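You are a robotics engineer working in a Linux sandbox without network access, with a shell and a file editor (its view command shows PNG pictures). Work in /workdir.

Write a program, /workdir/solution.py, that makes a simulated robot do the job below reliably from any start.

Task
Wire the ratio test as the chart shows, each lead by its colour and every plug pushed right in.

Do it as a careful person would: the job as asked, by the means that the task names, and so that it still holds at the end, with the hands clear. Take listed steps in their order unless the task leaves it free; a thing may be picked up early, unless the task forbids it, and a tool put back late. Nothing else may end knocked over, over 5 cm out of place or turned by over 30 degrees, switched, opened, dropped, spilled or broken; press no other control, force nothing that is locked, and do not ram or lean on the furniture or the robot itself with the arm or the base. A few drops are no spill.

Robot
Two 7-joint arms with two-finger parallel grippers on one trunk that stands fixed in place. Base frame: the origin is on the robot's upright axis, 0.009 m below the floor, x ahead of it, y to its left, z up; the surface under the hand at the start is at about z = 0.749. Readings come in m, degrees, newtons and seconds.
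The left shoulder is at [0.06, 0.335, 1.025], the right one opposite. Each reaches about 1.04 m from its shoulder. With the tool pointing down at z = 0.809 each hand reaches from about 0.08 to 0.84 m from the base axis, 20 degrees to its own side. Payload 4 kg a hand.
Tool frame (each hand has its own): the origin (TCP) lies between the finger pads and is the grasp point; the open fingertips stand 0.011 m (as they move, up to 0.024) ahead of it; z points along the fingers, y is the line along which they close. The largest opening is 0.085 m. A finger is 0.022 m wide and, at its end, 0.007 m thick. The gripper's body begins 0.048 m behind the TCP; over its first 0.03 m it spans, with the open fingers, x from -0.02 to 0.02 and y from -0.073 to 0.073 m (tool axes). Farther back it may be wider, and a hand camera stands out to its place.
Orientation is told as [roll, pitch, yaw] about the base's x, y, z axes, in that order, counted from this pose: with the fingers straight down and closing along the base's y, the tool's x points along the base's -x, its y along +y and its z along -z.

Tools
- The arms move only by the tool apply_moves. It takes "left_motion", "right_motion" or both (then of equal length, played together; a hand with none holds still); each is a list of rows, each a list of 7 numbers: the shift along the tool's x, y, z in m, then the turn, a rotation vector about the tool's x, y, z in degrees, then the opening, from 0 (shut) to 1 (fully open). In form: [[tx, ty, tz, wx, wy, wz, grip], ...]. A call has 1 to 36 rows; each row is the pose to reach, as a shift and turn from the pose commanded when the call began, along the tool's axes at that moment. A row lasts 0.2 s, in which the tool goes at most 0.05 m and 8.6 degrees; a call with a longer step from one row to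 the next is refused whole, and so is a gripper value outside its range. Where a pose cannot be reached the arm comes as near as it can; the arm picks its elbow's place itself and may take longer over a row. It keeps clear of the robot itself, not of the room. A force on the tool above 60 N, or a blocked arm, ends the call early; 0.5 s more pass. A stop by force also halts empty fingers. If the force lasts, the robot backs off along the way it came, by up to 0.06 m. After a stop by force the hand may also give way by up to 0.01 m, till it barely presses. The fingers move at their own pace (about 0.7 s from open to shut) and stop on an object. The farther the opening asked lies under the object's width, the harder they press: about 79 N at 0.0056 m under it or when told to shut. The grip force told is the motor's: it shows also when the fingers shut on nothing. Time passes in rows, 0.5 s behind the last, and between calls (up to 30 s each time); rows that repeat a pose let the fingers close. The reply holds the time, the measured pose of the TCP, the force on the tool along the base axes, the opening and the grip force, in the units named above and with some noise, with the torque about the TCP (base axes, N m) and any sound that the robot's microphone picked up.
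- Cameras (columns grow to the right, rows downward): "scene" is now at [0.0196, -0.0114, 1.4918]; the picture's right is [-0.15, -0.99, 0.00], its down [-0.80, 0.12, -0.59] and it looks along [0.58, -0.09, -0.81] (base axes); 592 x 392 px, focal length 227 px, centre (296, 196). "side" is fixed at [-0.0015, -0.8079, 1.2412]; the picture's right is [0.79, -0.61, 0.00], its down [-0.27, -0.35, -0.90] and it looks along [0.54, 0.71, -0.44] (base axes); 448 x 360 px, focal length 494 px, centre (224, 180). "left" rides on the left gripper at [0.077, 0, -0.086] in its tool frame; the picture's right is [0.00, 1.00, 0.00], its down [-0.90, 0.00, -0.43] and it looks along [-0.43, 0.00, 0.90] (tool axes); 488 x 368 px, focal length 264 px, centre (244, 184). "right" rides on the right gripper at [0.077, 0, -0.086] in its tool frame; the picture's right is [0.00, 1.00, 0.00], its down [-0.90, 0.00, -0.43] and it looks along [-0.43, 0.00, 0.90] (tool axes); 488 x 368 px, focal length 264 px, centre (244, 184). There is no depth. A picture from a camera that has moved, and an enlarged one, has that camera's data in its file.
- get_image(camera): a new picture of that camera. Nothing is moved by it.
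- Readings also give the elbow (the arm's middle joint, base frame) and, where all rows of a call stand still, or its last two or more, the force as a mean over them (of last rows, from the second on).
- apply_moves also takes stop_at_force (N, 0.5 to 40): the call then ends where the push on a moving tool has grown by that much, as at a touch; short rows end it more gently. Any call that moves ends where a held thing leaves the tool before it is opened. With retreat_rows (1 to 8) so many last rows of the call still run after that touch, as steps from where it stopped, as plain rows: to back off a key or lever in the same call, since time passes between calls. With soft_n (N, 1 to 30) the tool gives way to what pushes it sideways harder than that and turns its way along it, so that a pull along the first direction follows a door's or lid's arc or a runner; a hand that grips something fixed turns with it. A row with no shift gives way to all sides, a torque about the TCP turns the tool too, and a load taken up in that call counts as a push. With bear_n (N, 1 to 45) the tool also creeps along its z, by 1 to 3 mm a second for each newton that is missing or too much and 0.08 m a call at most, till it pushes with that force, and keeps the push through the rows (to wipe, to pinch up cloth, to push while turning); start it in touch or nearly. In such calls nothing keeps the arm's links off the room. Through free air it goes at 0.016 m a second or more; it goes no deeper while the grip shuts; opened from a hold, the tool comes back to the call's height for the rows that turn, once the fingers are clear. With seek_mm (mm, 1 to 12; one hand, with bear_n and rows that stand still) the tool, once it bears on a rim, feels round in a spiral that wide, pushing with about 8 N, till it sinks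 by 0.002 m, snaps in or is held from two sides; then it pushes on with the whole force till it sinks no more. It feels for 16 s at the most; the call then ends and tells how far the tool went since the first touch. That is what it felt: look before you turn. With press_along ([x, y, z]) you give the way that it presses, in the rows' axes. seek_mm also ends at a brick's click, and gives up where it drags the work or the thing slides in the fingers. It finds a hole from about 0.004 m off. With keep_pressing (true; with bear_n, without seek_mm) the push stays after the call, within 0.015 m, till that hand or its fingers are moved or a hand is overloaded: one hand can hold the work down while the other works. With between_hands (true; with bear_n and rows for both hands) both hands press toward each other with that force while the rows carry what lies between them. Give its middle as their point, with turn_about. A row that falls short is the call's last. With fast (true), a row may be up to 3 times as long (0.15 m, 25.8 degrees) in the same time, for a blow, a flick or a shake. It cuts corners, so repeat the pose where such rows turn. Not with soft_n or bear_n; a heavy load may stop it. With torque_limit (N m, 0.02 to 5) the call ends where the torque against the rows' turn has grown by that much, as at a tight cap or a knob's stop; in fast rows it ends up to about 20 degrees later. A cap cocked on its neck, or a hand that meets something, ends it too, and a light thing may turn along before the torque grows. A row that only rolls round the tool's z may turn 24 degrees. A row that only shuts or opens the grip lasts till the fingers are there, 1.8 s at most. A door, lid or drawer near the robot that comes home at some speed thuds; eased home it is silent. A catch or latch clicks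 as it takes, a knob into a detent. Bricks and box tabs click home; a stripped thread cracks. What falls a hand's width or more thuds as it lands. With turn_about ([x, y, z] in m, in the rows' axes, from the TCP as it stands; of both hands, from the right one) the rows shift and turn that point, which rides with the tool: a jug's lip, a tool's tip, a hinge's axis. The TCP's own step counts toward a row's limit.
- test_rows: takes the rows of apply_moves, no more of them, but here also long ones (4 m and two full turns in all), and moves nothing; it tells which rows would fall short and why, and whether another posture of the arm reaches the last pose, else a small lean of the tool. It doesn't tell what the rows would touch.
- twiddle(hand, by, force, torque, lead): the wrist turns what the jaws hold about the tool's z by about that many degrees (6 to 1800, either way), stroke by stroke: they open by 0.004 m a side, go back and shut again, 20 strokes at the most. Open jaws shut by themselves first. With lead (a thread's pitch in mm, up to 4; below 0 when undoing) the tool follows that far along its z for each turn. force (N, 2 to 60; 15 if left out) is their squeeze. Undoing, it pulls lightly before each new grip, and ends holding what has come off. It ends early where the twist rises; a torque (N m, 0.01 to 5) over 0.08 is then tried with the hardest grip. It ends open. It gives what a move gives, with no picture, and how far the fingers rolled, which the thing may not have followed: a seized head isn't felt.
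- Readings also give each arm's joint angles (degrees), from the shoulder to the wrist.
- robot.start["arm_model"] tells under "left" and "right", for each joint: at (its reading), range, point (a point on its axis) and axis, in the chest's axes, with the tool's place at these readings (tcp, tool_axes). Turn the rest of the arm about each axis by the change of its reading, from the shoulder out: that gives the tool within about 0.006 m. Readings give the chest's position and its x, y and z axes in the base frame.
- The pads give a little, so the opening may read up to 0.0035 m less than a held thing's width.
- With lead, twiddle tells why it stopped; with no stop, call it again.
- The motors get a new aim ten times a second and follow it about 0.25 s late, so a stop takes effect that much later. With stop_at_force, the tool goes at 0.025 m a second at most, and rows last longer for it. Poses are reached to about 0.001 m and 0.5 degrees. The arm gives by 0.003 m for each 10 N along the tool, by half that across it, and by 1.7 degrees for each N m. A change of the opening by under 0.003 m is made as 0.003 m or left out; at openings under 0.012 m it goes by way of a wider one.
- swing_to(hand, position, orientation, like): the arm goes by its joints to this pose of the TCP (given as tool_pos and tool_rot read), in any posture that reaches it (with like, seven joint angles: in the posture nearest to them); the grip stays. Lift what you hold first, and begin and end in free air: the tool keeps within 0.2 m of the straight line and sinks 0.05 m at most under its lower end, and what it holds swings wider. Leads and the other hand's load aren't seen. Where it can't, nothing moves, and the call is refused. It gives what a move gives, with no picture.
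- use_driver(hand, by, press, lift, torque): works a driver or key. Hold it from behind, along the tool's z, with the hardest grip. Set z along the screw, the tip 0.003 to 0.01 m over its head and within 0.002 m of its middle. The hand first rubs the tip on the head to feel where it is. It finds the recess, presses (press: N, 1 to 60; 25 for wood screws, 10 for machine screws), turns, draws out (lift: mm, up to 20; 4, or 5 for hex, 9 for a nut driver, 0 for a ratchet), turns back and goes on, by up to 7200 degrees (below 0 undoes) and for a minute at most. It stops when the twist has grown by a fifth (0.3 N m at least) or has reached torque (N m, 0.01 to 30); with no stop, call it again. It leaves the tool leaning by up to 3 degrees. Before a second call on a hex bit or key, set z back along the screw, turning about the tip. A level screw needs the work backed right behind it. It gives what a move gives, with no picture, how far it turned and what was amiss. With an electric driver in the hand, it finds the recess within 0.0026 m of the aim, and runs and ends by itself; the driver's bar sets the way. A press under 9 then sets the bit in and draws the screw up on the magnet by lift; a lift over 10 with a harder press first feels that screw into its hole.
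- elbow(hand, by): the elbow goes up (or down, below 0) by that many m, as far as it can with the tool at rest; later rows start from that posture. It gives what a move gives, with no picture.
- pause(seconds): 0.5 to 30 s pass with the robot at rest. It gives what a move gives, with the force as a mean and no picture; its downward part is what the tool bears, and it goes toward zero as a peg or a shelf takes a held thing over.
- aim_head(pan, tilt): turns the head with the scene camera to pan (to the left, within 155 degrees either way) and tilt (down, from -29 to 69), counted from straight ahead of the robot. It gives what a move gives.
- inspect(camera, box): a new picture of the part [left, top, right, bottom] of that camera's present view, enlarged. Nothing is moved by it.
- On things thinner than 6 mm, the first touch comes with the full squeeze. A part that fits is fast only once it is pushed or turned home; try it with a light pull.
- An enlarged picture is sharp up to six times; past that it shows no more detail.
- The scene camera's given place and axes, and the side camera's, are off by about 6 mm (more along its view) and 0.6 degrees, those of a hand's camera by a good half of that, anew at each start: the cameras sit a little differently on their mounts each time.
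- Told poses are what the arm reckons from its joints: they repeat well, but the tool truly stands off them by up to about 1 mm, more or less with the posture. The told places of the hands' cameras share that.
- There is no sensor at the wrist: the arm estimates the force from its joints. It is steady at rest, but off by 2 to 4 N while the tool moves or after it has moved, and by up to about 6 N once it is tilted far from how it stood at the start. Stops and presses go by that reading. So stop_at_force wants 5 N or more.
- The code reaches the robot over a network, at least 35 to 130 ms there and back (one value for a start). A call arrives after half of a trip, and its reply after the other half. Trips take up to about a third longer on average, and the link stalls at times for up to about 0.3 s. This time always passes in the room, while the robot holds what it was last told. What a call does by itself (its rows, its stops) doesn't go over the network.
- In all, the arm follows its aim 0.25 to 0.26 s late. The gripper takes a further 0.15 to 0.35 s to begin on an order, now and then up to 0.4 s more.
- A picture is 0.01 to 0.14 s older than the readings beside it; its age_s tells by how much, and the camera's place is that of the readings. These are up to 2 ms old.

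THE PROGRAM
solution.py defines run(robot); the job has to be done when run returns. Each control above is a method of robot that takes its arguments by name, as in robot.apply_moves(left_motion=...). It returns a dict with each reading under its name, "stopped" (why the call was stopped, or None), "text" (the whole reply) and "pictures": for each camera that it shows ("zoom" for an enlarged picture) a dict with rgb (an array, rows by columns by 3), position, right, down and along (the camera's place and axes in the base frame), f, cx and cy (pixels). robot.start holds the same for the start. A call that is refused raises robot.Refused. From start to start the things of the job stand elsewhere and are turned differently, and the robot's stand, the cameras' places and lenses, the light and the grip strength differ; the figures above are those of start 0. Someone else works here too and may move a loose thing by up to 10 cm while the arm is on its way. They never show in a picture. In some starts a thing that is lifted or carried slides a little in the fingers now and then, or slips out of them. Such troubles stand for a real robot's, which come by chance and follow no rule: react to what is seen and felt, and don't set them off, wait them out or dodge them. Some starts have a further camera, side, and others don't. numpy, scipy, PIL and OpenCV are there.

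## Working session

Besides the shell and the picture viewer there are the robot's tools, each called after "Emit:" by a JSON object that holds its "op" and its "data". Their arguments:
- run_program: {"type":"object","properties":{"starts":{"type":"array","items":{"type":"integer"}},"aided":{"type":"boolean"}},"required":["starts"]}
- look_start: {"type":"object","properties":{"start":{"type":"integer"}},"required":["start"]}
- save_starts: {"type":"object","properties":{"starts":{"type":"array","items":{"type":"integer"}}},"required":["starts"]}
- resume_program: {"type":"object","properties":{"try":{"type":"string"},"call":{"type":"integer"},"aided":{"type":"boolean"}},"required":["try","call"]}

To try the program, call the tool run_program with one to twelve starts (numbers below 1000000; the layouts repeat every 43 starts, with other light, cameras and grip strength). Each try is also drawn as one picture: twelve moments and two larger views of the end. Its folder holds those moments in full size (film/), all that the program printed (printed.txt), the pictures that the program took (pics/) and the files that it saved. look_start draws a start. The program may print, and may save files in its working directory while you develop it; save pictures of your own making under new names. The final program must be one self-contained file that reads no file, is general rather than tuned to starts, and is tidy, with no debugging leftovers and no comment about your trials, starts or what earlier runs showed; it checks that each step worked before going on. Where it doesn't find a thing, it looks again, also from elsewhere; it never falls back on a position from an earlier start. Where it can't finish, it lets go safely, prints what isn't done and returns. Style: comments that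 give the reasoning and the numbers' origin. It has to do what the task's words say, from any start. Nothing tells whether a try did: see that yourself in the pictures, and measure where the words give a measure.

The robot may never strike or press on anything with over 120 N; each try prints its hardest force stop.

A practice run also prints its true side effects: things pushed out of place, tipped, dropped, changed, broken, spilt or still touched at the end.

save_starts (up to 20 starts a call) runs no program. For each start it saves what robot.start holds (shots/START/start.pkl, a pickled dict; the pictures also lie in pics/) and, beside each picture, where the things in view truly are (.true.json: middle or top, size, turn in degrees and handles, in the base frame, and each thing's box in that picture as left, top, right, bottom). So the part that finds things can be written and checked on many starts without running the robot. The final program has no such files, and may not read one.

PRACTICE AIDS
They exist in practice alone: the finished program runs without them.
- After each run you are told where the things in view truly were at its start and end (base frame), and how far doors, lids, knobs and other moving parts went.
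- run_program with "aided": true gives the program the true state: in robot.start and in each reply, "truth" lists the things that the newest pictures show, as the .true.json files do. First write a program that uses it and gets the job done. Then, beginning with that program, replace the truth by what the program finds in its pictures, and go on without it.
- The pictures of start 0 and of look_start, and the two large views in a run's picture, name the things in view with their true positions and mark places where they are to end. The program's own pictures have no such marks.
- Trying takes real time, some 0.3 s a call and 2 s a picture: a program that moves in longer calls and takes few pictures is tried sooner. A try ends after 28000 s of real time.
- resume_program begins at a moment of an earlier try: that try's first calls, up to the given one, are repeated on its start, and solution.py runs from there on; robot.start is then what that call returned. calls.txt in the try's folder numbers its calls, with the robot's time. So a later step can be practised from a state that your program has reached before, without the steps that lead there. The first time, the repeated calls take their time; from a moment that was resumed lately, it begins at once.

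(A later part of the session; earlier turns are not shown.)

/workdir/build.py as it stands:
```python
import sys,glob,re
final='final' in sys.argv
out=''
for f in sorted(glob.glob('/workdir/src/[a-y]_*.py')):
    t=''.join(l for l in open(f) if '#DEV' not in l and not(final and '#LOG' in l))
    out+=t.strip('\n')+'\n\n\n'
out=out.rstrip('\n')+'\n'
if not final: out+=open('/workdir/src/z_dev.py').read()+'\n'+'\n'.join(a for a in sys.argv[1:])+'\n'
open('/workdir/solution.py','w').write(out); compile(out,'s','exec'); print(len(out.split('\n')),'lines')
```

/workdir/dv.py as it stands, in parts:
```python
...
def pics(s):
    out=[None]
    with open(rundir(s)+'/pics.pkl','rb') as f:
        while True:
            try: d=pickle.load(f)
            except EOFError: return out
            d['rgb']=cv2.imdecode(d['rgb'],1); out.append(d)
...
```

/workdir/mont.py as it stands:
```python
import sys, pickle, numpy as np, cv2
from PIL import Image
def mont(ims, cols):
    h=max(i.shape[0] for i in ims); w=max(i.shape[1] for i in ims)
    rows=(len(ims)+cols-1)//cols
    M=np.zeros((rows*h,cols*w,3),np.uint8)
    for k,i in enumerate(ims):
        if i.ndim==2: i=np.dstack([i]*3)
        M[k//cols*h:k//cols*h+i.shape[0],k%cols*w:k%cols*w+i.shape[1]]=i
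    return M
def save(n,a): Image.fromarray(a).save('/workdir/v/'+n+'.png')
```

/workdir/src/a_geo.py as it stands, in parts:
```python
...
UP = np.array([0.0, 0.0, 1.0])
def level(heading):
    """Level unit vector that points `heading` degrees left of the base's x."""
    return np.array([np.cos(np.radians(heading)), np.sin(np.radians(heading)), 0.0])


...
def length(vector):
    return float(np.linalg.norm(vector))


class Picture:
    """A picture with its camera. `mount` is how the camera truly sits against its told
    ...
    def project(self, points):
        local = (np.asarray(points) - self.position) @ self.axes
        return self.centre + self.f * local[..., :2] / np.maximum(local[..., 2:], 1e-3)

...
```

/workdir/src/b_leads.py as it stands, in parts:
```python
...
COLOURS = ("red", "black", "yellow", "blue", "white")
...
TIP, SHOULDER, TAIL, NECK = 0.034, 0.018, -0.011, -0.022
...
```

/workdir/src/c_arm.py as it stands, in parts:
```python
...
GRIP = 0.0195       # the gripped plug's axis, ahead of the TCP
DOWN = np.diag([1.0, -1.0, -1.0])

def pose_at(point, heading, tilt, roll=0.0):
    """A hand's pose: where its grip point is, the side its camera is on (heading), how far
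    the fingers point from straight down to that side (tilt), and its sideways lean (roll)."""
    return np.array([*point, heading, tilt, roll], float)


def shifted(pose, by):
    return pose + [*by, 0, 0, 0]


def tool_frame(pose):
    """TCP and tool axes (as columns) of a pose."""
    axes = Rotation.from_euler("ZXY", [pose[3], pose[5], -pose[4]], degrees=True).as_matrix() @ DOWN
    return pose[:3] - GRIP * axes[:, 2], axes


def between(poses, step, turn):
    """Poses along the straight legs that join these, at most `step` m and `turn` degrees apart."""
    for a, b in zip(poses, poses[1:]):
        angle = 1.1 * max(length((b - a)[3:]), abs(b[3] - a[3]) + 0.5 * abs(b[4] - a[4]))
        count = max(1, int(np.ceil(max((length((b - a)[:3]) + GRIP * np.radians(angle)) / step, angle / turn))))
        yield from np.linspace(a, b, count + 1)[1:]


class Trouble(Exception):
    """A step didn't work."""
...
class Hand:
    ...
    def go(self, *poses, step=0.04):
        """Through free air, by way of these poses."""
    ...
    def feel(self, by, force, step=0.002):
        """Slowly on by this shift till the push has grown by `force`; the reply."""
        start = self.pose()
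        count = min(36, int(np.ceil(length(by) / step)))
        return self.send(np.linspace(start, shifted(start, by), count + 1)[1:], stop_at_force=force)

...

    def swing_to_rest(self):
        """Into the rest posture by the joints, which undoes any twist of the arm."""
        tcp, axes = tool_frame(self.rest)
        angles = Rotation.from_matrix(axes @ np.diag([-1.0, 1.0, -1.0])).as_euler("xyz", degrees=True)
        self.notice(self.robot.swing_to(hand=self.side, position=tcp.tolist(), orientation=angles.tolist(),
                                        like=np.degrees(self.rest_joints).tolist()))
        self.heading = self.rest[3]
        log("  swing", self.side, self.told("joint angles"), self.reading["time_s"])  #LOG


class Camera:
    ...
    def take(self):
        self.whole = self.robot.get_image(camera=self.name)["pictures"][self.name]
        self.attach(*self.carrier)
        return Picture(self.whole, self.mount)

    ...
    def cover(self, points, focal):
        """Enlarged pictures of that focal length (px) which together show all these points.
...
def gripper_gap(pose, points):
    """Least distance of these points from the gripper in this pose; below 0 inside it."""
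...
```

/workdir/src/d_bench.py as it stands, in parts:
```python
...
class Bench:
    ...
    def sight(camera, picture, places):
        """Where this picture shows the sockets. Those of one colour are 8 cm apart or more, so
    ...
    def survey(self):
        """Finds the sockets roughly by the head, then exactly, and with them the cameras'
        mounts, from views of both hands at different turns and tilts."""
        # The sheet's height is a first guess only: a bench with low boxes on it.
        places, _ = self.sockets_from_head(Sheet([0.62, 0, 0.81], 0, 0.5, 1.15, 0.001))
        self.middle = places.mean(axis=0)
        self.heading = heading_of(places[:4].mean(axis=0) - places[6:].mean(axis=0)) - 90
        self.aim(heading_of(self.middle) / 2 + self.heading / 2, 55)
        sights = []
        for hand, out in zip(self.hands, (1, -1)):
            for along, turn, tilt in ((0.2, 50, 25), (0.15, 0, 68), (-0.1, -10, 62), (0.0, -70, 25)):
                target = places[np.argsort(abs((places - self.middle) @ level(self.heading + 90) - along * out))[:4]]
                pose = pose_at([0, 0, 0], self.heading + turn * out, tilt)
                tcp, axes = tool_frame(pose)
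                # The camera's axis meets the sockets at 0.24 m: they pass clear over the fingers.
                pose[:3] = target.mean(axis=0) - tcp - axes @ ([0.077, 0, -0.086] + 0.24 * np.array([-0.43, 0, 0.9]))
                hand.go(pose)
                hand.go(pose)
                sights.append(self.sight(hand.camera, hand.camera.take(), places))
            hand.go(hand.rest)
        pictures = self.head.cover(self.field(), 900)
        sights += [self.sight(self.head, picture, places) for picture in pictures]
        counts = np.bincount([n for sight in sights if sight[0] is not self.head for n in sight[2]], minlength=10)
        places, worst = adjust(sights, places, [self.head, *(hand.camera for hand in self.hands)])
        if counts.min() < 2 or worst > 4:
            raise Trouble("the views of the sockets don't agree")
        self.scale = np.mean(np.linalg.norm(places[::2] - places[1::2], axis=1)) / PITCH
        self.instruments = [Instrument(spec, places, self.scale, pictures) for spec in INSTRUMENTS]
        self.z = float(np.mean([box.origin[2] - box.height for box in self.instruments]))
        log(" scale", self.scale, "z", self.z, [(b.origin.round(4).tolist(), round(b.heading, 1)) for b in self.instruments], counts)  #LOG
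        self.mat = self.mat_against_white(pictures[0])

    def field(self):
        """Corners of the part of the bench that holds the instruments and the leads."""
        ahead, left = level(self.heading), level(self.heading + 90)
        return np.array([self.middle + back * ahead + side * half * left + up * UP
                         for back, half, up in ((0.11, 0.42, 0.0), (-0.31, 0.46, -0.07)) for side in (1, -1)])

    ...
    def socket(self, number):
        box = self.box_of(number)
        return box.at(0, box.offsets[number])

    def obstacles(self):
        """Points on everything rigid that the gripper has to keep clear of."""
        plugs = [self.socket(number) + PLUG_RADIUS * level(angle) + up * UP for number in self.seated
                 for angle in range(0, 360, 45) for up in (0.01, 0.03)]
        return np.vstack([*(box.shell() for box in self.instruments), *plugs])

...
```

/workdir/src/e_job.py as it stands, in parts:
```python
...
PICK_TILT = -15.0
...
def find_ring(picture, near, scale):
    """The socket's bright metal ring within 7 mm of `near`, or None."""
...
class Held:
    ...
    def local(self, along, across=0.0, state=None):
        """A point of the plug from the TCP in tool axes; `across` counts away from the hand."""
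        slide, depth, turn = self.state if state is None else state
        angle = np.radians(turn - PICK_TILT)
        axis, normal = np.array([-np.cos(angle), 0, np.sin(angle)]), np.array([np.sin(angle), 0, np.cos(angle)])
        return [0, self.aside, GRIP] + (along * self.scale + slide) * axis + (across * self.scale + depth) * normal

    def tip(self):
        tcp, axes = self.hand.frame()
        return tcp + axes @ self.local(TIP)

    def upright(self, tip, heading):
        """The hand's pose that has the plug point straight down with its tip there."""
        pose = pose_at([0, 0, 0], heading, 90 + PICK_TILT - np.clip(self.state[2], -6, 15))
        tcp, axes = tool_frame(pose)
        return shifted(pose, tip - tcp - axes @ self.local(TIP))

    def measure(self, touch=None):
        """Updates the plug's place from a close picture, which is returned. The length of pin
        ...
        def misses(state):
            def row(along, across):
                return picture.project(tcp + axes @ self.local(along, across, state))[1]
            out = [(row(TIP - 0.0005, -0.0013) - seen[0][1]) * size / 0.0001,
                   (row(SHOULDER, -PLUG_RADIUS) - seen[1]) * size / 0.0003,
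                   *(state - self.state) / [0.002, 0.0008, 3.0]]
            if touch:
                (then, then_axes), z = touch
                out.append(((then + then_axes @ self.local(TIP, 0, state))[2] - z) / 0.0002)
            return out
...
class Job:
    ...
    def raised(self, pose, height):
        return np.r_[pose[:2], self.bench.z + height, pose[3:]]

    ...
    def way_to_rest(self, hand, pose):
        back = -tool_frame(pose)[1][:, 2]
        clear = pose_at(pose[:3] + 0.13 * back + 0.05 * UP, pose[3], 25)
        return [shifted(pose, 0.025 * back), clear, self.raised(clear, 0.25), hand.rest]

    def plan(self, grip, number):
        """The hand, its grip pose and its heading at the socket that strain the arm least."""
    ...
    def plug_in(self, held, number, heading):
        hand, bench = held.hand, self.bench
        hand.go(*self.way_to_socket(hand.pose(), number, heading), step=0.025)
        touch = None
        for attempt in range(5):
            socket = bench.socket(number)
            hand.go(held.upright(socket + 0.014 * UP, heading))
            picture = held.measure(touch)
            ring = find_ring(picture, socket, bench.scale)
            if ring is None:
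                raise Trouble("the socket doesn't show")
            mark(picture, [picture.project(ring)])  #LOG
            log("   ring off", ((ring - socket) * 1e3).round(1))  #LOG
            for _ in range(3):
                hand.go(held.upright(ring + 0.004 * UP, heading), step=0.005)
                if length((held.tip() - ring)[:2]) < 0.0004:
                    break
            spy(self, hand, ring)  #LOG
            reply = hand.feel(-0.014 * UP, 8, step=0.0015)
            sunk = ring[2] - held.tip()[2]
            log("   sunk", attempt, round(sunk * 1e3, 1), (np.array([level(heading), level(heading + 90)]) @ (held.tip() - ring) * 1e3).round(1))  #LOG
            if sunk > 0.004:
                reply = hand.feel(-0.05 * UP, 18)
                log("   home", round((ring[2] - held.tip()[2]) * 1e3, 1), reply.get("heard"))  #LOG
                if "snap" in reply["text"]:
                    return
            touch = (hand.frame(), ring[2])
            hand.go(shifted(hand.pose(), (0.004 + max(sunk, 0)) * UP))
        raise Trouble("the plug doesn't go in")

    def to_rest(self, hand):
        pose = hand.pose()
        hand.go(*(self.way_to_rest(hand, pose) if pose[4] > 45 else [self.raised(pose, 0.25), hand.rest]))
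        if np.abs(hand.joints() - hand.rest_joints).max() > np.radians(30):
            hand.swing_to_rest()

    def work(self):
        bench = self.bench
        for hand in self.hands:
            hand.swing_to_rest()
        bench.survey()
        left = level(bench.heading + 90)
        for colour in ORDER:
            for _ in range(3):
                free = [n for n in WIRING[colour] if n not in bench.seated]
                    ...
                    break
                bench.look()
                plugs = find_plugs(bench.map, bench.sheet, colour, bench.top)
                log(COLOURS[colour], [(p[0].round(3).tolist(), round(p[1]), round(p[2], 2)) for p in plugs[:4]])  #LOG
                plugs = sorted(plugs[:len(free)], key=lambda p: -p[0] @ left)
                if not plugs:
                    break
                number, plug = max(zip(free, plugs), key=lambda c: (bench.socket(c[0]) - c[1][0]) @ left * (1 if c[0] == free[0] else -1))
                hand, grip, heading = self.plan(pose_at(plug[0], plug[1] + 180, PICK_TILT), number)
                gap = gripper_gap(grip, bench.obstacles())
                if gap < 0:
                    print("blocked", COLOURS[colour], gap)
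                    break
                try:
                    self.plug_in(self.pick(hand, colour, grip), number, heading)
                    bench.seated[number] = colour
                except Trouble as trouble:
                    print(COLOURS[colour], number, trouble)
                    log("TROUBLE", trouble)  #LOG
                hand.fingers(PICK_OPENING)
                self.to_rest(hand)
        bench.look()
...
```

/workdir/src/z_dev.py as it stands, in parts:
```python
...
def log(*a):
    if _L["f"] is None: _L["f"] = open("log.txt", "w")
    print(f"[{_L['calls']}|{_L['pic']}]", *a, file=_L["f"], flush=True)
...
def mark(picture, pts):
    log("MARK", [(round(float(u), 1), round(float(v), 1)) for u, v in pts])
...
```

View /workdir/v/a.png

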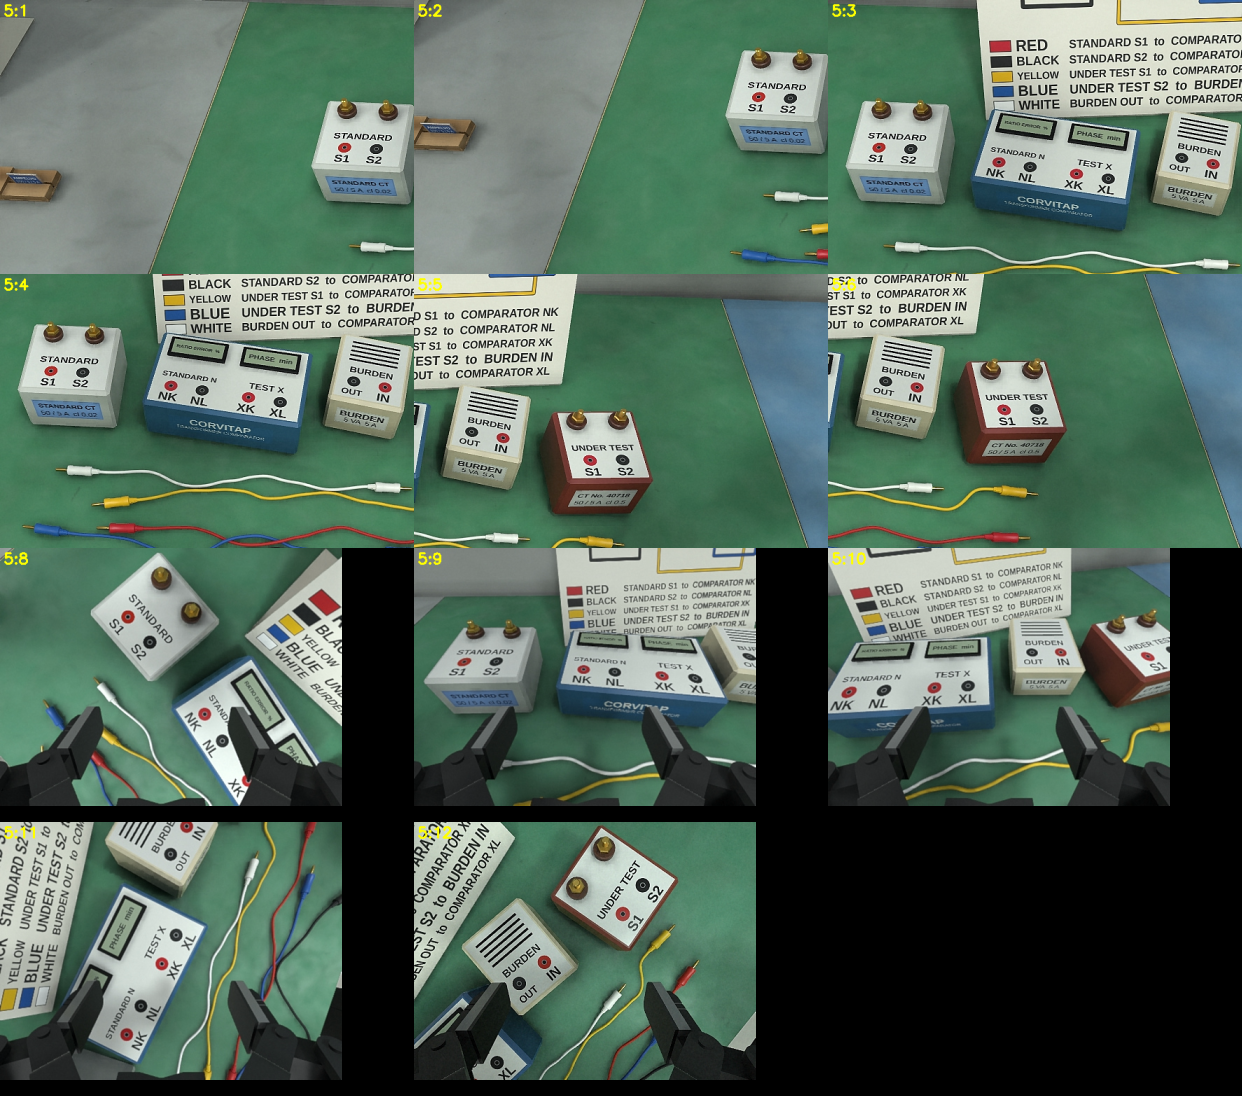

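```bash
cd /workdir && python3 - <<'E'
import re
p='src/d_bench.py'; t=open(p).read()
old=t[t.index("        for hand, out in zip(self.hands, (1, -1)):\n"):t.index("        pictures = self.head.cover(self.field(), 900)\n        sights +=")]
new='''        for hand, out in zip(self.hands, (1, -1)):
            for along, turn, tilt in ((0.2, 50, 25), (0.15, 0, 60), (-0.1, -10, 60), (0.0, -55, 30)):
                nearest = np.argsort(abs((places - self.middle) @ level(self.heading + 90) - along * out))
                target = places[nearest[:4]].mean(axis=0)
                pose = hand.easiest([looking_at(target, self.heading + turn * out, tilt - less, 0.24)
                                     for less in (0, 10, 20)])
                if pose is not None:
                    hand.go(pose)
                    hand.go(pose)
                    sights.append(self.sight(hand.camera, hand.camera.take(), places))
            hand.park()
'''
t=t.replace(old,new); open(p,'w').write(t)
p='src/c_arm.py'; t=open(p).read()
t=t.replace('''def between(poses''','''def looking_at(target, heading, tilt, distance):
    """The pose in which the hand's camera has the target on its axis, that far off."""
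    tcp, axes = tool_frame(pose_at([0, 0, 0], heading, tilt))
    return pose_at(target - tcp - axes @ (CAMERA_PLACE + distance * CAMERA_AXIS), heading, tilt)


def between(poses''')
t=t.replace('''DOWN = np.diag''','''CAMERA_PLACE, CAMERA_AXIS = np.array([0.077, 0, -0.086]), np.array([-0.43, 0, 0.9])  # tool axes
DOWN = np.diag''')
t=t.replace('''    def swing_to_rest(self):''','''    def easiest(self, poses):
        """The first of these poses that the arm gets to from here with room to spare, or None."""
        return next((pose for pose in poses if self.arm.strain(self.joints(), [self.pose(), pose])[0] < 0.7), None)

    def park(self, *by_way_of):
        """To the rest pose, and there into the rest posture."""
        if by_way_of:
            self.go(*by_way_of)
        strain, joints = self.arm.strain(self.joints(), [self.pose(), self.rest])
        if strain < 1:
            self.go(self.rest)
        if strain >= 1 or np.abs(joints - self.rest_joints).max() > np.radians(30):
            self.swing_to_rest()

    def swing_to_rest(self):''')
open(p,'w').write(t)
p='src/e_job.py'; t=open(p).read()
old=t[t.index("        hand.go(*(self.way_to_rest(hand, pose) if"):t.index("    def work(self):")]
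t=t.replace(old,'''        hand.park(*(self.way_to_rest(hand, pose)[:-1] if pose[4] > 45 else [self.raised(pose, 0.25)]))

''')
open(p,'w').write(t)
E
python3 build.py
```

```text
1007 lines
```

Emit:
{"op": "run_program", "data": {"starts": [5], "aided": true}}

```text
start 5: the program ran to its end; ended at 307 s after 173 calls; force stops 0; side effects: none; picture: runs/010_start5/film.png
truly, at the start (base frame, m): red lead middle [0.398, -0.112, 0.745]; red plug middle [0.416, 0.113, 0.748], turned -3.0 degrees; red plug middle [0.385, -0.337, 0.748], turned -5.0 degrees; black lead middle [0.334, -0.034, 0.744]; black plug middle [0.346, 0.165, 0.748], turned -47.0 degrees; black plug middle [0.303, -0.232, 0.748], turned -38.0 degrees; yellow lead middle [0.456, -0.125, 0.744]; yellow plug middle [0.454, 0.121, 0.748], turned -174.0 degrees; yellow plug middle [0.451, -0.364, 0.748], turned -11.0 degrees; blue lead middle [0.388, -0.015, 0.745]; blue plug middle [0.418, 0.207, 0.748], turned -12.0 degrees; blue plug middle [0.368, -0.239, 0.748], turned 174.0 degrees; white lead middle [0.484, -0.034, 0.744]; white plug middle [0.505, 0.172, 0.748], turned -6.0 degrees; white plug middle [0.462, -0.241, 0.748], turned -6.0 degrees; transformer under test middle [0.556, -0.363, 0.793], turned -91.0 degrees
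truly, at the end (base frame, m): red lead middle [0.633, 0.149, 0.774]; red plug middle [0.684, 0.251, 0.748], turned -125.0 degrees; red plug middle [0.535, 0.153, 0.749], turned -146.0 degrees; black lead middle [0.594, 0.233, 0.796]; black plug middle [0.615, 0.191, 0.83], turned -37.0 degrees; black plug middle [0.603, 0.115, 0.827], turned -135.0 degrees; yellow lead middle [0.455, -0.124, 0.744]; yellow plug middle [0.454, 0.122, 0.748], turned -173.0 degrees; yellow plug middle [0.451, -0.364, 0.748], turned -11.0 degrees; blue lead middle [0.586, 0.181, 0.805]; blue plug middle [0.456, 0.228, 0.749], turned -65.0 degrees; blue plug middle [0.525, 0.058, 0.756], turned -88.0 degrees; white lead middle [0.578, -0.105, 0.804]; white plug middle [0.505, 0.073, 0.753], turned -143.0 degrees; white plug middle [0.641, -0.274, 0.817], turned -38.0 degrees; rating plate middle [0.626, 0.649, 0.759], turned -95.0 degrees
red 0 the socket doesn't show
red 0 the socket doesn't show
red 0 the socket doesn't show
black 1 the socket doesn't show
black 1 the socket doesn't show
black 1 the socket doesn't show
blocked yellow -0.003729210257727822
blocked blue -0.008031828001358696
white 6 the socket doesn't show
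blocked white -0.004315151181864714
{}
```

```bash
cd /workdir && grep -v "  mv \|follow" runs/010_start5/log.txt | head -40 | cut -c1-250;  python3 dv.py 6 0.9 5:pin
```

```text
[1|0]   swing left [-42.2  11.7   1.5  89.9  -4.5  69.3  25.1] 6.7
[2|0]   swing right [-43.1  11.8   0.6  89.7  -4.4  69.5  24.9] 13.4
[24|11]   swing left [-42.1  11.8   2.   89.7  -5.   69.5  25.4] 49.3
[38|15]   swing right [-42.9  11.9   0.7  89.5  -4.3  69.7  24.9] 69.3
[42|19]  mount scene [ 1.4 -2.1 -5.3] [ 0.36  0.65 -0.23]
[42|19]  mount left [ 2.2  0.2 -2.8] [ 0.15  0.29 -0.07]
[42|19]  mount right [5.5 1.5 5.6] [-0.11 -0.03  0.22]
[42|19]  rms px 0.15 0.75 [4, 6, 7, 6, 5, 6, 6, 4, 6, 6, 5, 5]
[42|19]  scale 1.0455136053403467 z 0.7421503835029736 [([0.612, 0.1784, 0.8207], -5.5), ([0.5756, -0.0279, 0.811], -13.0), ([0.5846, -0.2191, 0.811], -16.5), ([0.5295, -0.3625, 0.8208], -1.3)] [2 3 6 6 6 7 5 4 3 2]
[46|23] red [([0.415, 0.106, 0.748], 87, 0.82), ([0.385, -0.331, 0.748], -94, 0.8), ([0.515, -0.318, 0.748], 171, 0.41)]
[46|23]   plan right [  0.415   0.106   0.748 -93.333 -15.      0.   ] 6 0.9
[48|24]    near [0.4 0.6 0. ] 0.8 0.82
[51|24]    touch 3.4
[55|25]    pin 51 (np.int64(239), np.int64(151)) 254.0 122 71 31
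[55|25] MARK [(254.0, 122.0), (254.0, 71.0)]
[55|25]    held [-5.1  1.  -0.2] 1.7 [-0.2  0.8  0.   0.   0. ]
[55|25]    ring 0.0
[55|25] TROUBLE the socket doesn't show
[62|29] red [([0.453, -0.095, 0.748], -128, 0.79), ([0.516, -0.318, 0.748], 172, 0.45)]
[62|29]   plan left [  0.453  -0.095   0.748  51.5   -15.      0.   ] 30 2.11
[64|30]    near [-2.1 -0.3  0. ] 5.0 0.75
[67|30]    touch 2.9
[71|31]    pin 53 (np.int64(249), np.int64(162)) 245.5 149 100 30
[71|31] MARK [(245.5, 149.0), (245.5, 100.0)]
[71|31]    held [-3.3  2.  -0.5] -0.4 [-0.1  0.6  0.   0.   0. ]
[71|31]    ring 0.0
[71|31] TROUBLE the socket doesn't show
[78|35] red [([0.505, 0.124, 0.748], 72, 0.83), ([0.516, -0.318, 0.748], 172, 0.51)]
[78|35]   plan left [   0.505    0.124    0.748 -108.     -15.       0.   ] 31 1.69
[80|36]    near [-2.6 -0.4  0. ] 2.7 0.85
[83|36]    touch 0.2
[87|37]    pin 61 (np.int64(246), np.int64(158)) 242.5 199 139 30
[87|37] MARK [(242.5, 199.0), (242.5, 139.0)]
[87|37]    held [ 0.3 -0.1 -5.8] -0.3 [-0.2  0.4  0.   0.   0. ]
[87|37]    ring 0.0
[87|37] TROUBLE the socket doesn't show
[90|37]   swing left [-41.7  11.6   2.4  90.   -4.8  69.2  25.2] 166.3
[94|41] black [([0.342, 0.16, 0.748], 43, 0.8), ([0.307, -0.227, 0.748], -128, 0.69), ([0.606, -0.316, 0.748], -11, 0.65), ([0.545, -0.313, 0.748], 178, 0.58)]
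[94|41]   plan right [  0.342   0.16    0.748 222.667 -15.      0.   ] -5 0.66
[97|42]    near [0.2 0.8 0. ] 0.0 0.83
```

View /workdir/v/a.png

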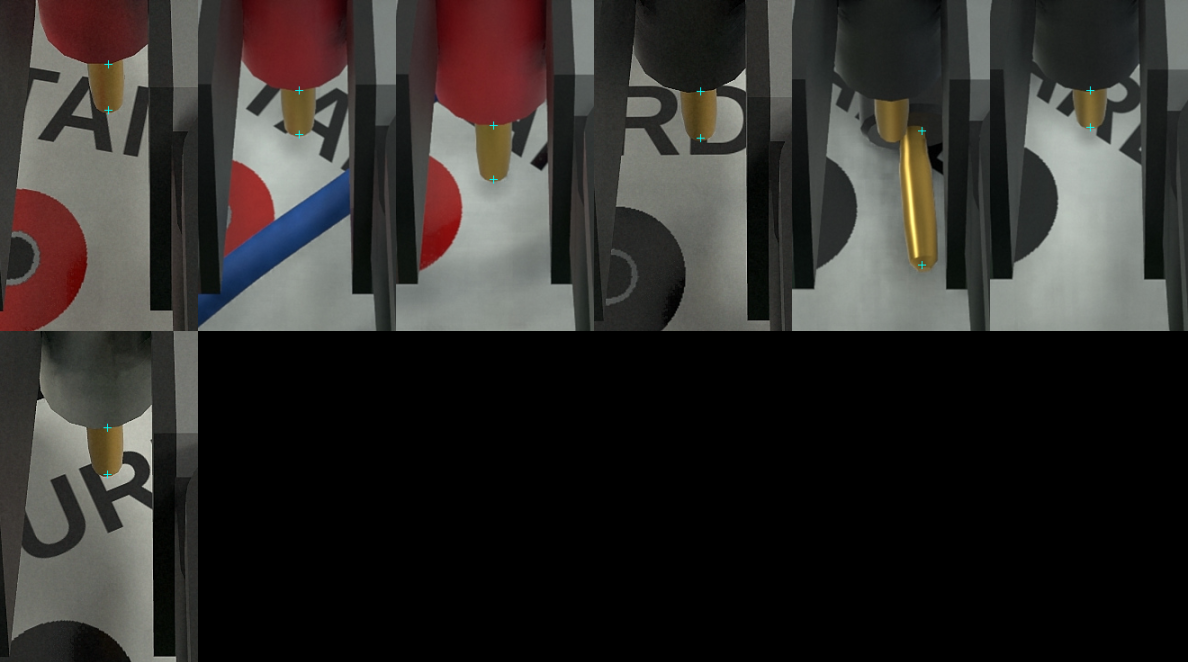

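```bash
cd /workdir && grep "follow" runs/010_start5/log.txt | head -8 | cut -c1-250; sed -n '/^\[4[6-9]\|^\[5[0-7]/p' runs/010_start5/log.txt | grep " mv" | cut -c1-220; python3 - <<'E'
from dv import *
P=pics(5)
for t in P[19]['truth']+P[17]['truth']:
    if 'plug' not in t['name'] and 'lead' not in t['name']: print(t)
E
```

```text
[46|23]    follow (0, 1) -0.12 0.78 [ 7.  -8.9  0. ] -1.0
[46|23]    follow (2, 3, 4, 5) 0.03 0.87 [  9.4 -12.4   0. ] 0.5
[46|23]    follow (6, 7) 0.19 0.86 [ 11.2 -14.8   0. ] 0.0
[46|23]    follow (8, 9) -0.1 0.85 [ 10.6 -18.3   0. ] 0.0
[62|29]    follow (0, 1) 0.76 0.76 [0. 0. 0.] 0.0
[62|29]    follow (2, 3, 4, 5) 0.88 0.88 [0. 0. 0.] 0.0
[62|29]    follow (6, 7) 0.87 0.87 [0. 0. 0.] 0.0
[62|29]    follow (8, 9) 0.85 0.85 [0. 0. 0.] 0.0
[47|23]   mv r 25 [  0.416   0.126   0.817 -93.333  10.      0.   ] err [ 2.6 -0.5 -0.5 -0.1  0.   0.3] F [-0.9 -0.7 -3.1] 0.0204 [  48   55  -15   60   18   75 -157]   79.6
[49|24]   mv r 6 [  0.415   0.107   0.769 -92.5   -15.      0.   ] err [-0.2  0.2  0.3  0.   0.2 -0.1] F [ 0.1 -0.6 -0.8] 0.0204 [  31   47  -22   94   12   30 -148]   81.4
[50|24]   mv r 1 [  0.415   0.107   0.763 -92.5   -15.      0.   ] err [ 0.1 -0.   0.7  0.  -0.3 -0.1] F [1.4 0.5 1.2] 0.0204 [  31   48  -22   95   12   29 -148]   82.2
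[51|24]   mv r 8 [  0.416   0.107   0.739 -92.474 -15.3    -0.096] err [ 0.5 -0.5 12.7  0.   0.1 -0.1] F [ 0.4 -0.6  2.5] 0.0204 [  31   49  -22   95   12   28 -147] stopped in row 7 (right hand): the force on the tool c
[52|24]   mv r 4 [  0.416   0.106   0.752 -92.448 -15.2    -0.193] err [-0.1 -0.1 -0.6  0.   0.   0. ] F [-0.7  0.4  0.6] 0.0128 [  31   49  -22   95   12   28 -147]   86.1
[53|24]   mv r 31 [ 0.621  0.19   0.87   5.512 75.     0.   ] err [-0.6 -0.2  0.3 -0.   0.2  0.2] F [-2.6  0.2  1.2] 0.0128 [  68   63    8   84  106   55 -150]   92.8
[54|24]   mv r 1 [ 0.622  0.19   0.87   5.512 75.     0.   ] err [ 0.4  0.7  1.2 -0.1  0.  -0.3] F [-2.5  0.8  2. ] 0.0128 [  68   63    7   84  105   55 -148]   93.6
[56|25]   mv r 4 [ 0.622  0.191  0.871  5.437 75.003 -0.285] err [-0.1 -0.2 -0.1  0.   0.  -0. ] F [-2.5  0.8  2.1] 0.02 [  68   63    8   84  106   55 -148]   95.5
[57|25]   mv r 9 [ 0.497  0.179  0.992  5.441 25.     0.   ] err [-0.8 -0.1 -0.9  0.2 -0.2  0.2] F [-1.6  0.6  0.5] 0.02 [ 45  43 -30  60  44  72 -71]   97.9
{'name': 'rating plate', 'centre': [0.626, 0.649, 0.759], 'size': [0.041, 0.002, 0.028], 'yaw': -95.0, 'tilt': 0, 'foot_top_z': [0.745, 0.773]}
{'name': 'rating plate', 'centre': [0.626, 0.649, 0.759], 'size': [0.041, 0.002, 0.028], 'yaw': -95.0, 'tilt': 0, 'foot_top_z': [0.745, 0.773]}
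```

```bash
cd /workdir && python3 - <<'E'
p='src/d_bench.py'; t=open(p).read()
t=t.replace("        self.scale = np.mean(","        pictures = [Picture(picture.data, self.head.mount) for picture in pictures]\n        self.scale = np.mean(")
open(p,'w').write(t)
E
python3 build.py "ORDER=[WHITE,YELLOW,RED,BLUE,BLACK]"
```

```text
1008 lines
```

Emit:
{"op": "run_program", "data": {"starts": [5], "aided": true}}

```text
start 5: the program ran to its end; ended at 401 s after 276 calls; force stops 0; side effects: none; picture: runs/011_start5/film.png
truly, at the start (base frame, m): red lead middle [0.398, -0.112, 0.745]; red plug middle [0.416, 0.113, 0.748], turned -3.0 degrees; red plug middle [0.385, -0.337, 0.748], turned -5.0 degrees; black lead middle [0.334, -0.034, 0.744]; black plug middle [0.346, 0.165, 0.748], turned -47.0 degrees; black plug middle [0.303, -0.232, 0.748], turned -38.0 degrees; yellow lead middle [0.456, -0.125, 0.744]; yellow plug middle [0.454, 0.121, 0.748], turned -174.0 degrees; yellow plug middle [0.451, -0.364, 0.748], turned -11.0 degrees; blue lead middle [0.388, -0.015, 0.745]; blue plug middle [0.418, 0.207, 0.748], turned -12.0 degrees; blue plug middle [0.368, -0.239, 0.748], turned 174.0 degrees; white lead middle [0.484, -0.034, 0.744]; white plug middle [0.505, 0.172, 0.748], turned -6.0 degrees; white plug middle [0.462, -0.241, 0.748], turned -6.0 degrees; transformer under test middle [0.556, -0.363, 0.793], turned -91.0 degrees
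truly, at the end (base frame, m): red lead middle [0.781, 0.239, 0.769]; red plug middle [0.75, 0.237, 0.747], turned 29.0 degrees; red plug middle [0.66, 0.229, 0.828], turned 57.0 degrees; black lead middle [0.556, 0.194, 0.793]; black plug middle [0.611, 0.158, 0.839], turned 14.0 degrees; black plug middle [0.44, 0.073, 0.749], turned 173.0 degrees; yellow lead middle [0.455, -0.124, 0.744]; yellow plug middle [0.454, 0.122, 0.748], turned 8.0 degrees; yellow plug middle [0.451, -0.364, 0.748], turned -11.0 degrees; blue lead middle [0.623, 0.21, 0.799]; blue plug middle [0.498, 0.244, 0.747], turned 114.0 degrees; blue plug middle [0.559, 0.111, 0.765], turned 102.0 degrees; white lead middle [0.581, -0.088, 0.805]; white plug middle [0.52, 0.092, 0.75], turned -155.0 degrees; white plug middle [0.642, -0.264, 0.817], turned -28.0 degrees; standard transformer middle [0.638, 0.177, 0.793], turned -95.0 degrees
white 6 the plug doesn't go in
blocked white -0.004353561341247841
blocked yellow -0.004504202766501427
red 0 the plug doesn't go in
red 0 the plug doesn't go in
blocked blue -0.009072910506502982
black 1 the plug doesn't go in
black 1 the left hand didn't get where it should
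black 1 the right hand didn't get where it should
Traceback (most recent call last):
  File "solution.py", line 1004, in run
    try: _run(_Tap(robot))
         ~~~~^^^^^^^^^^^^^
  File "solution.py", line 973, in run
    Job(robot).work()
    ~~~~~~~~~~~~~~~^^
  File "solution.py", line 964, in work
    self.to_rest(hand)
    ~~~~~~~~~~~~^^^^^^
  File "solution.py", line 932, in to_rest
    hand.park(*(self.way_to_rest(hand, pose)[:-1] if pose[4] > 45 else [self.raised(pose, 0.25)]))
    ~~~~~~~~~^^^^^^^^^^^^^^^^^^^^^^^^^^^^^^^^^^^^^^^^^^^^^^^^^^^^^^^^^^^^^^^^^^^^^^^^^^^^^^^^^^^^^
  File "solution.py", line 404, in park
    self.go(*by_way_of)
    ~~~~~~~^^^^^^^^^^^^
  File "solution.py", line 384, in go
    raise Trouble(f"the {self.side} hand didn't get where it should")
<run_path>.Trouble: the right hand didn't get where it should
```

```bash
cd /workdir && sed -n '/^\[4[6-9]|\|^\[5[0-9]|\|^\[6[0-9]|/p' runs/011_start5/log.txt | grep -v "MARK" | cut -c1-200; python3 dv.py 8 0.7 5:pin[:16]
```

```text
[46|23]    follow (0, 1) 1.0 1.0 [0. 0. 0.] 0.0
[46|23]    follow (2, 3, 4, 5) 0.97 0.97 [0. 0. 0.] 0.0
[46|23]    follow (6, 7) 0.97 0.97 [0. 0. 0.] 0.0
[46|23]    follow (8, 9) 0.97 0.97 [0. 0. 0.] 0.0
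[46|23] white [([0.504, 0.166, 0.748], 83, 0.77), ([0.462, -0.235, 0.748], -95, 0.68), ([0.248, -0.293, 0.748], 93, 0.5), ([0.233, -0.486, 0.748], -99, 0.49)]
[46|23]   plan right [  0.462  -0.235   0.748  85.    -15.      0.   ] -29 11.87
[47|23]   mv r 19 [ 0.461 -0.255  0.817 85.    10.     0.   ] err [ 0.9  0.3  0.3 -0.2  0.3  0.2] F [ 0.3  0.5 -0.5] 0.0204 [-14  32 -23 113   3  36  77]   79.9
[48|24]    near [ 0.9 -0.6  0. ] -0.2 0.8
[49|24]   mv r 6 [  0.463  -0.235   0.769  84.833 -15.      0.   ] err [-0.1 -0.2  0.6  0.  -0.3  0.2] F [-1.2 -0.7 -1.4] 0.0204 [ 22  40  -3 105  22  44  44]   81.8
[50|24]   mv r 1 [  0.463  -0.235   0.763  84.833 -15.      0.   ] err [-0.3 -0.4 -0.  -0.   0.1 -0.4] F [-1.5  1.3 -1.6] 0.0204 [ 22  41  -3 106  22  42  43]   82.6
[51|24]   mv r 8 [  0.463  -0.236   0.739  84.803 -14.9    -0.387] err [ 0.3  0.6  9.9 -0.   0.   0.1] F [-0.4  0.3 -1.3] 0.0204 [ 22  42  -2 106  23  41  42] stopped in row 6 (right hand): the force 
[51|24]    touch -0.1
[52|24]   mv r 4 [  0.463  -0.235   0.749  84.777 -14.9    -0.29 ] err [ 0.1  0.1 -0.3 -0.   0.1 -0. ] F [-0.8 -0.4 -1.2] 0.0128 [ 22  42  -2 106  23  41  42]   86.4
[53|24]   mv r 33 [  0.591  -0.199   0.86  -28.528  75.      0.   ] err [-0.1 -0.1 -0.3  0.1 -0.1 -0.4] F [-4.  -0.2  0.2] 0.0128 [ 32  60 -23 118 -73 -92  10]   93.8
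[54|24]   mv r 1 [  0.59   -0.199   0.861 -28.528  75.      0.   ] err [ 0.1 -0.3  0.4 -0.   0.1  0.2] F [-3.7  1.7  0.1] 0.0128 [ 32  60 -23 118 -72 -93  10]   94.6
[55|25]    pin 53 (np.int64(248), np.int64(157)) 253.0 151 98 31
[55|25]    held [-3.1  0.8 -1.5] 0.6 [-0.1  0.6  0.   0.   0. ]
[55|25]    ring 0.57
[55|25]    ring off [0.2 0.5 0. ]
[56|25]   mv r 3 [  0.59   -0.198   0.847 -28.528  76.492   0.   ] err [ 0.2  0.6 -0.3  0.   0.   0.1] F [-4.2  1.1 -0.6] 0.0128 [ 33  63 -22 117 -72 -94   8]   96.0
[57|25]   mv r 1 [  0.59   -0.198   0.847 -28.528  76.492   0.   ] err [ 0.1 -0.3 -0.1  0.   0.   0.1] F [-4.3  0.2  0.2] 0.0128 [ 33  63 -22 117 -72 -94   8]   96.8
[58|25]   mv r 10 [  0.59   -0.198   0.833 -28.511  76.5     0.093] err [-0.4 -0.1 11.6 -0.1 -0.  -0. ] F [-3.2 -0.8  0.8] 0.0128 [ 33  63 -21 117 -72 -94   7] stopped in row 7 (right hand): the force
[58|25]    sunk 0 -1.5 [-0.1 -0.5]
[59|25]   mv r 1 [  0.59   -0.198   0.849 -28.608  76.5     0.07 ] err [ 0.2  0.  -0.3  0.1  0.   0. ] F [-3.9  0.5 -0.4] 0.0128 [ 33  63 -22 117 -72 -94   8]   99.4
[60|25]   mv r 1 [  0.59   -0.198   0.857 -28.528  76.492   0.   ] err [ 0.2 -0.   0.1  0.   0.   0.1] F [-4.2  0.8 -0.5] 0.0128 [ 33  61 -22 118 -73 -94   8]   100.2
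[61|26]    pin 53 (np.int64(247), np.int64(160)) 248.0 169 114 31
[61|26]    held [-1.7  2.  -2.1] 0.7 [-0.2  1.   0.   0.   0.   0.4]
[61|26]    ring 0.55
[61|26]    ring off [0.4 0.2 0. ]
[62|26]   mv r 2 [  0.59   -0.197   0.849 -28.528  77.053   0.   ] err [ 0.3  0.4  0.1 -0.   0.  -0.2] F [-3.7 -0.5 -0.1] 0.0128 [ 34  63 -21 117 -72 -94   8]   101.2
[63|26]   mv r 10 [  0.59   -0.197   0.835 -28.575  77.102  -0.223] err [-0.6  0.2  5.3 -0.   0.4  0.1] F [-3.7 -1.   0.7] 0.0128 [ 34  64 -20 116 -72 -95   6] stopped in row 10 (right hand): the forc
[63|26]    sunk 1 4.6 [-0.3  0.2]
[64|26]   mv r 25 [  0.589  -0.197   0.79  -28.581  77.501  -0.173] err [ 0.2 -0.5 43.5 -0.4  0.4 -0.2] F [-2.8  0.9  0.3] 0.0124 [ 35  66 -20 116 -73 -95   6] stopped in row 11 (right hand): the forc
[64|26]    home 11.0 None
[65|26]   mv r 1 [  0.589  -0.197   0.842 -28.964  77.905  -0.335] err [-1.8 -0.8 -8.1  0.5 -2.1 -0.2] F [ -3.1   0.8 -15.3] 0.0124 [ 34  64 -20 117 -72 -93   7]   107.3
[66|26]   mv r 1 [  0.589  -0.198   0.859 -28.528  77.053   0.   ] err [ 0.4  0.9  8.5 -0.4  0.9  0.4] F [-3.4 -0.9 -0.9] 0.0124 [ 35  61 -20 117 -74 -94   8]   108.0
[67|27]    pin 54 (np.int64(246), np.int64(160)) 245.0 174 117 31
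[67|27]    held [-12.2  -4.6  -4.3] 1.0 [ 0.1 -3.1  0.   0.   0.  -2.1]
[67|27]    ring 0.64
[67|27]    ring off [-0.8  0.5  0. ]
[68|27]   mv r 7 [  0.594  -0.2     0.838 -28.528  79.342   0.   ] err [ 0.2  1.   7.1 -0.1  1.1  0.1] F [-8.8  2.3 14.3] 0.0124 [ 35  66 -18 116 -72 -96   5]   110.1
[69|27]   mv r 2 [  0.594  -0.2     0.838 -28.528  79.342   0.   ] err [0.5 1.  7.1 0.  0.9 0.3] F [-11.2   3.2  24.3] 0.0124 [ 35  66 -18 116 -72 -96   5]   111.0
```

View /workdir/v/a.png

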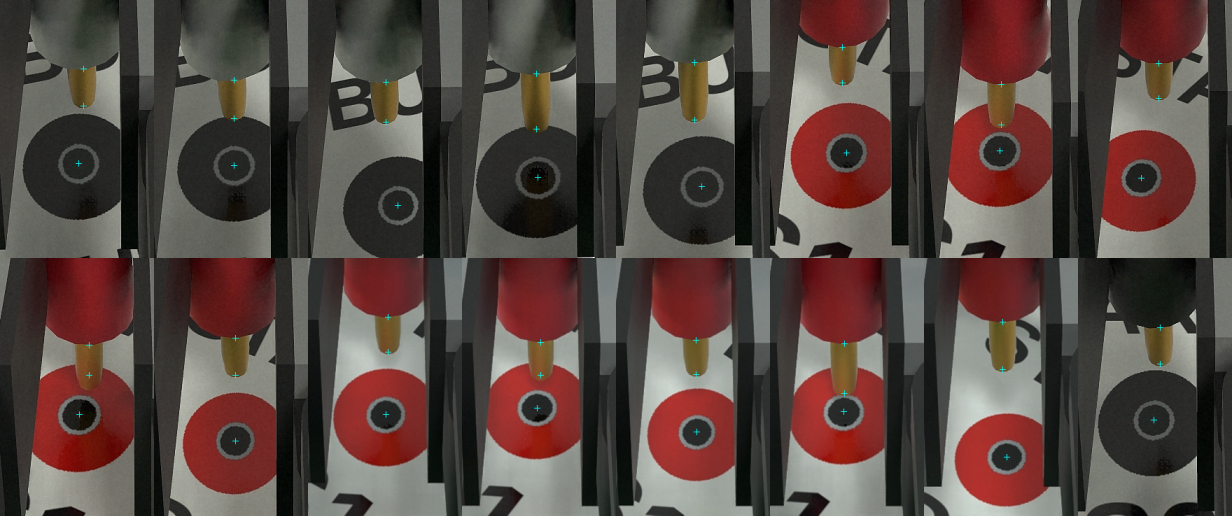

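```bash
cd /workdir && python3 - <<'E'
p='src/e_job.py'; t=open(p).read()
old=t[t.index("        touch = None\n        for attempt in range(5):"):t.index("    def to_rest(self, hand):")]
new='''        for attempt in range(3):
            ring = self.sight_socket(held, bench.socket(number), heading)
            hand.go(held.upright(ring + 0.012 * level(heading) + 0.008 * UP, heading))
            hand.feel(-0.026 * UP, 5)
            picture = held.measure(ring[2])
            ring = find_ring(picture, ring, bench.scale)
            if ring is None:
                raise Trouble("the socket doesn't show")
            mark(picture, [picture.project(ring)])  #LOG
            hand.go(shifted(hand.pose(), 0.004 * UP), held.upright(ring + 0.003 * UP, heading), step=0.004)
            for _ in range(3):
                if length((held.tip() - ring)[:2]) < 0.0004:
                    break
                hand.go(held.upright(ring + 0.003 * UP, heading))
            heard = hand.feel(-0.016 * UP, 7, step=0.0015)["text"]
            sunk = ring[2] - held.tip()[2]
            log("   sunk", attempt, round(sunk * 1e3, 1), (np.array([level(heading), level(heading + 90)]) @ (held.tip() - ring) * 1e3).round(1))  #LOG
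            for force in (16, 26, 38):
                if sunk > 0.001:
                    heard += hand.feel(-0.06 * UP, force)["text"]
                    sunk = ring[2] - held.tip()[2]
                    log("   home", force, round(sunk * 1e3, 1), "snap" in heard)  #LOG
                    if "snap" in heard:
                        return
            hand.go(shifted(hand.pose(), (0.01 + 2 * max(sunk, 0)) * UP), step=0.004)
        raise Trouble("the plug doesn't go in")

    def sight_socket(self, held, socket, heading):
        held.hand.go(held.upright(socket + 0.016 * UP + 0.003 * level(heading), heading))
        picture = held.measure()
        ring = find_ring(picture, socket, self.bench.scale)
        if ring is None:
            raise Trouble("the socket doesn't show")
        mark(picture, [picture.project(ring)])  #LOG
        log("   ring off", ((ring - socket) * 1e3).round(1))  #LOG
        return ring

'''
t=t.replace(old,new)
t=t.replace('''            if touch:
                (then, then_axes), z = touch
                out.append(((then + then_axes @ self.local(TIP, 0, state))[2] - z) / 0.0002)''','''            if touch is not None:
                out.append(((tcp + axes @ self.local(TIP, 0, state))[2] - touch) / 0.0001)''')
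t=t.replace("[0.002, 0.0008, 3.0]","[0.0015, 0.0008, 5.0]")
t=t.replace('''                hand, grip, heading = self.plan(pose_at(plug[0], plug[1] + 180, PICK_TILT), number)
                gap = gripper_gap(grip, bench.obstacles())
                if gap < 0:
                    print("blocked", COLOURS[colour], gap)
                    break
''','''                grips = [pose_at(plug[0], plug[1] + 180, PICK_TILT, r) for r in (0, 4, -4, 8, -8, 12, -12)]
                grips = [g for g in grips if gripper_gap(g, bench.obstacles()) > 0.003]
                if not grips:
                    print("blocked", COLOURS[colour])
                    break
                hand, grip, heading = self.plan(grips[0], number)
''')
open(p,'w').write(t)
E
python3 build.py "ORDER=[WHITE,YELLOW,RED,BLUE,BLACK]"; grep -B3 "TROUBLE the.*hand didn" runs/011_start5/log.txt | cut -c1-200; tail -3 runs/011_start5/log.txt | cut -c1-200; python3 - <<'E'
import pickle,numpy as np
s=pickle.load(open('/workdir/shots/5/start.pkl','rb')); m=s['arm_model']['right']; print(m['range'],m['point'])
E
```

```text
1018 lines
[262|80]    touch 0.1
[263|80]   mv l 4 [  0.404   0.026   0.749  48.    -15.      0.   ] err [ 0.  -0.1 -0.4  0.   0.   0. ] F [-0.6 -3.1 -0.8] 0.012 [   3   54  -46  101   32   42 -108]   375.1
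[264|80]   mv l 25 [ 0.61   0.158  0.87  30.576 75.     0.   ] err [ 0.5 -0.9 33.7  0.4  3.9 -1.2] F [-12.8  -5.6  49.8] 0.012 [  46   55   -7  108   97   82 -163]   380.7
[264|80] TROUBLE the left hand didn't get where it should
--
[272|84]   mv r 25 [   0.451    0.105    0.817 -112.5     10.       0.   ] err [-1.   0.   0.3  0.1  0.   0.1] F [-1.1  0.6  0.3] 0.0196 [  52   56    4   57    0   77 -161]   396.1
[273|85]    near [-2.7 -8.1  0. ] -161.7 0.64
[274|85]   mv r 25 [   0.441    0.079    0.769 -274.167  -15.       0.   ] err [  5.6  17.2  38.2 101.5  15.7   0.1] F [-0.5  0.3 -0.7] 0.0196 [  80   86  106   76  -89  107 -176]   399.2
[274|85] TROUBLE the right hand didn't get where it should
[274|85] TROUBLE the right hand didn't get where it should
[275|85]   mv r 4 [   0.446    0.096    0.807 -172.699    0.7      0.1  ] err [ 0.1 -0.4 -0.2 -0.   0.1 -0.1] F [ 0.2  1.  -0.6] 0.0196 [  80   85  106   76  -89  107 -176]   400.6
[276|85]   mv r 5 [   0.446    0.096    0.992 -172.7      0.8     -0.   ] err [  -2.     0.5 -161.6    0.4    0.     0. ] F [-0.3  0.8  0. ] 0.0196 [  80   81  102   75  -84  105 -176]   401.3
[[-175.0, 175.0], [-126.0, 126.0], [-175.0, 175.0], [2.0, 145.0], [-175.0, 175.0], [-117.0, 117.0], [-175.0, 175.0]] [[0.06, -0.33, -0.1284], [0.0563, -0.3339, 0.0], [0.1288, -0.4114, 0.1818], [0.2026, -0.4796, 0.3667], [0.3701, -0.3555, 0.3643], [0.4568, -0.2946, 0.3614], [0.4568, -0.2945, 0.194]]
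```

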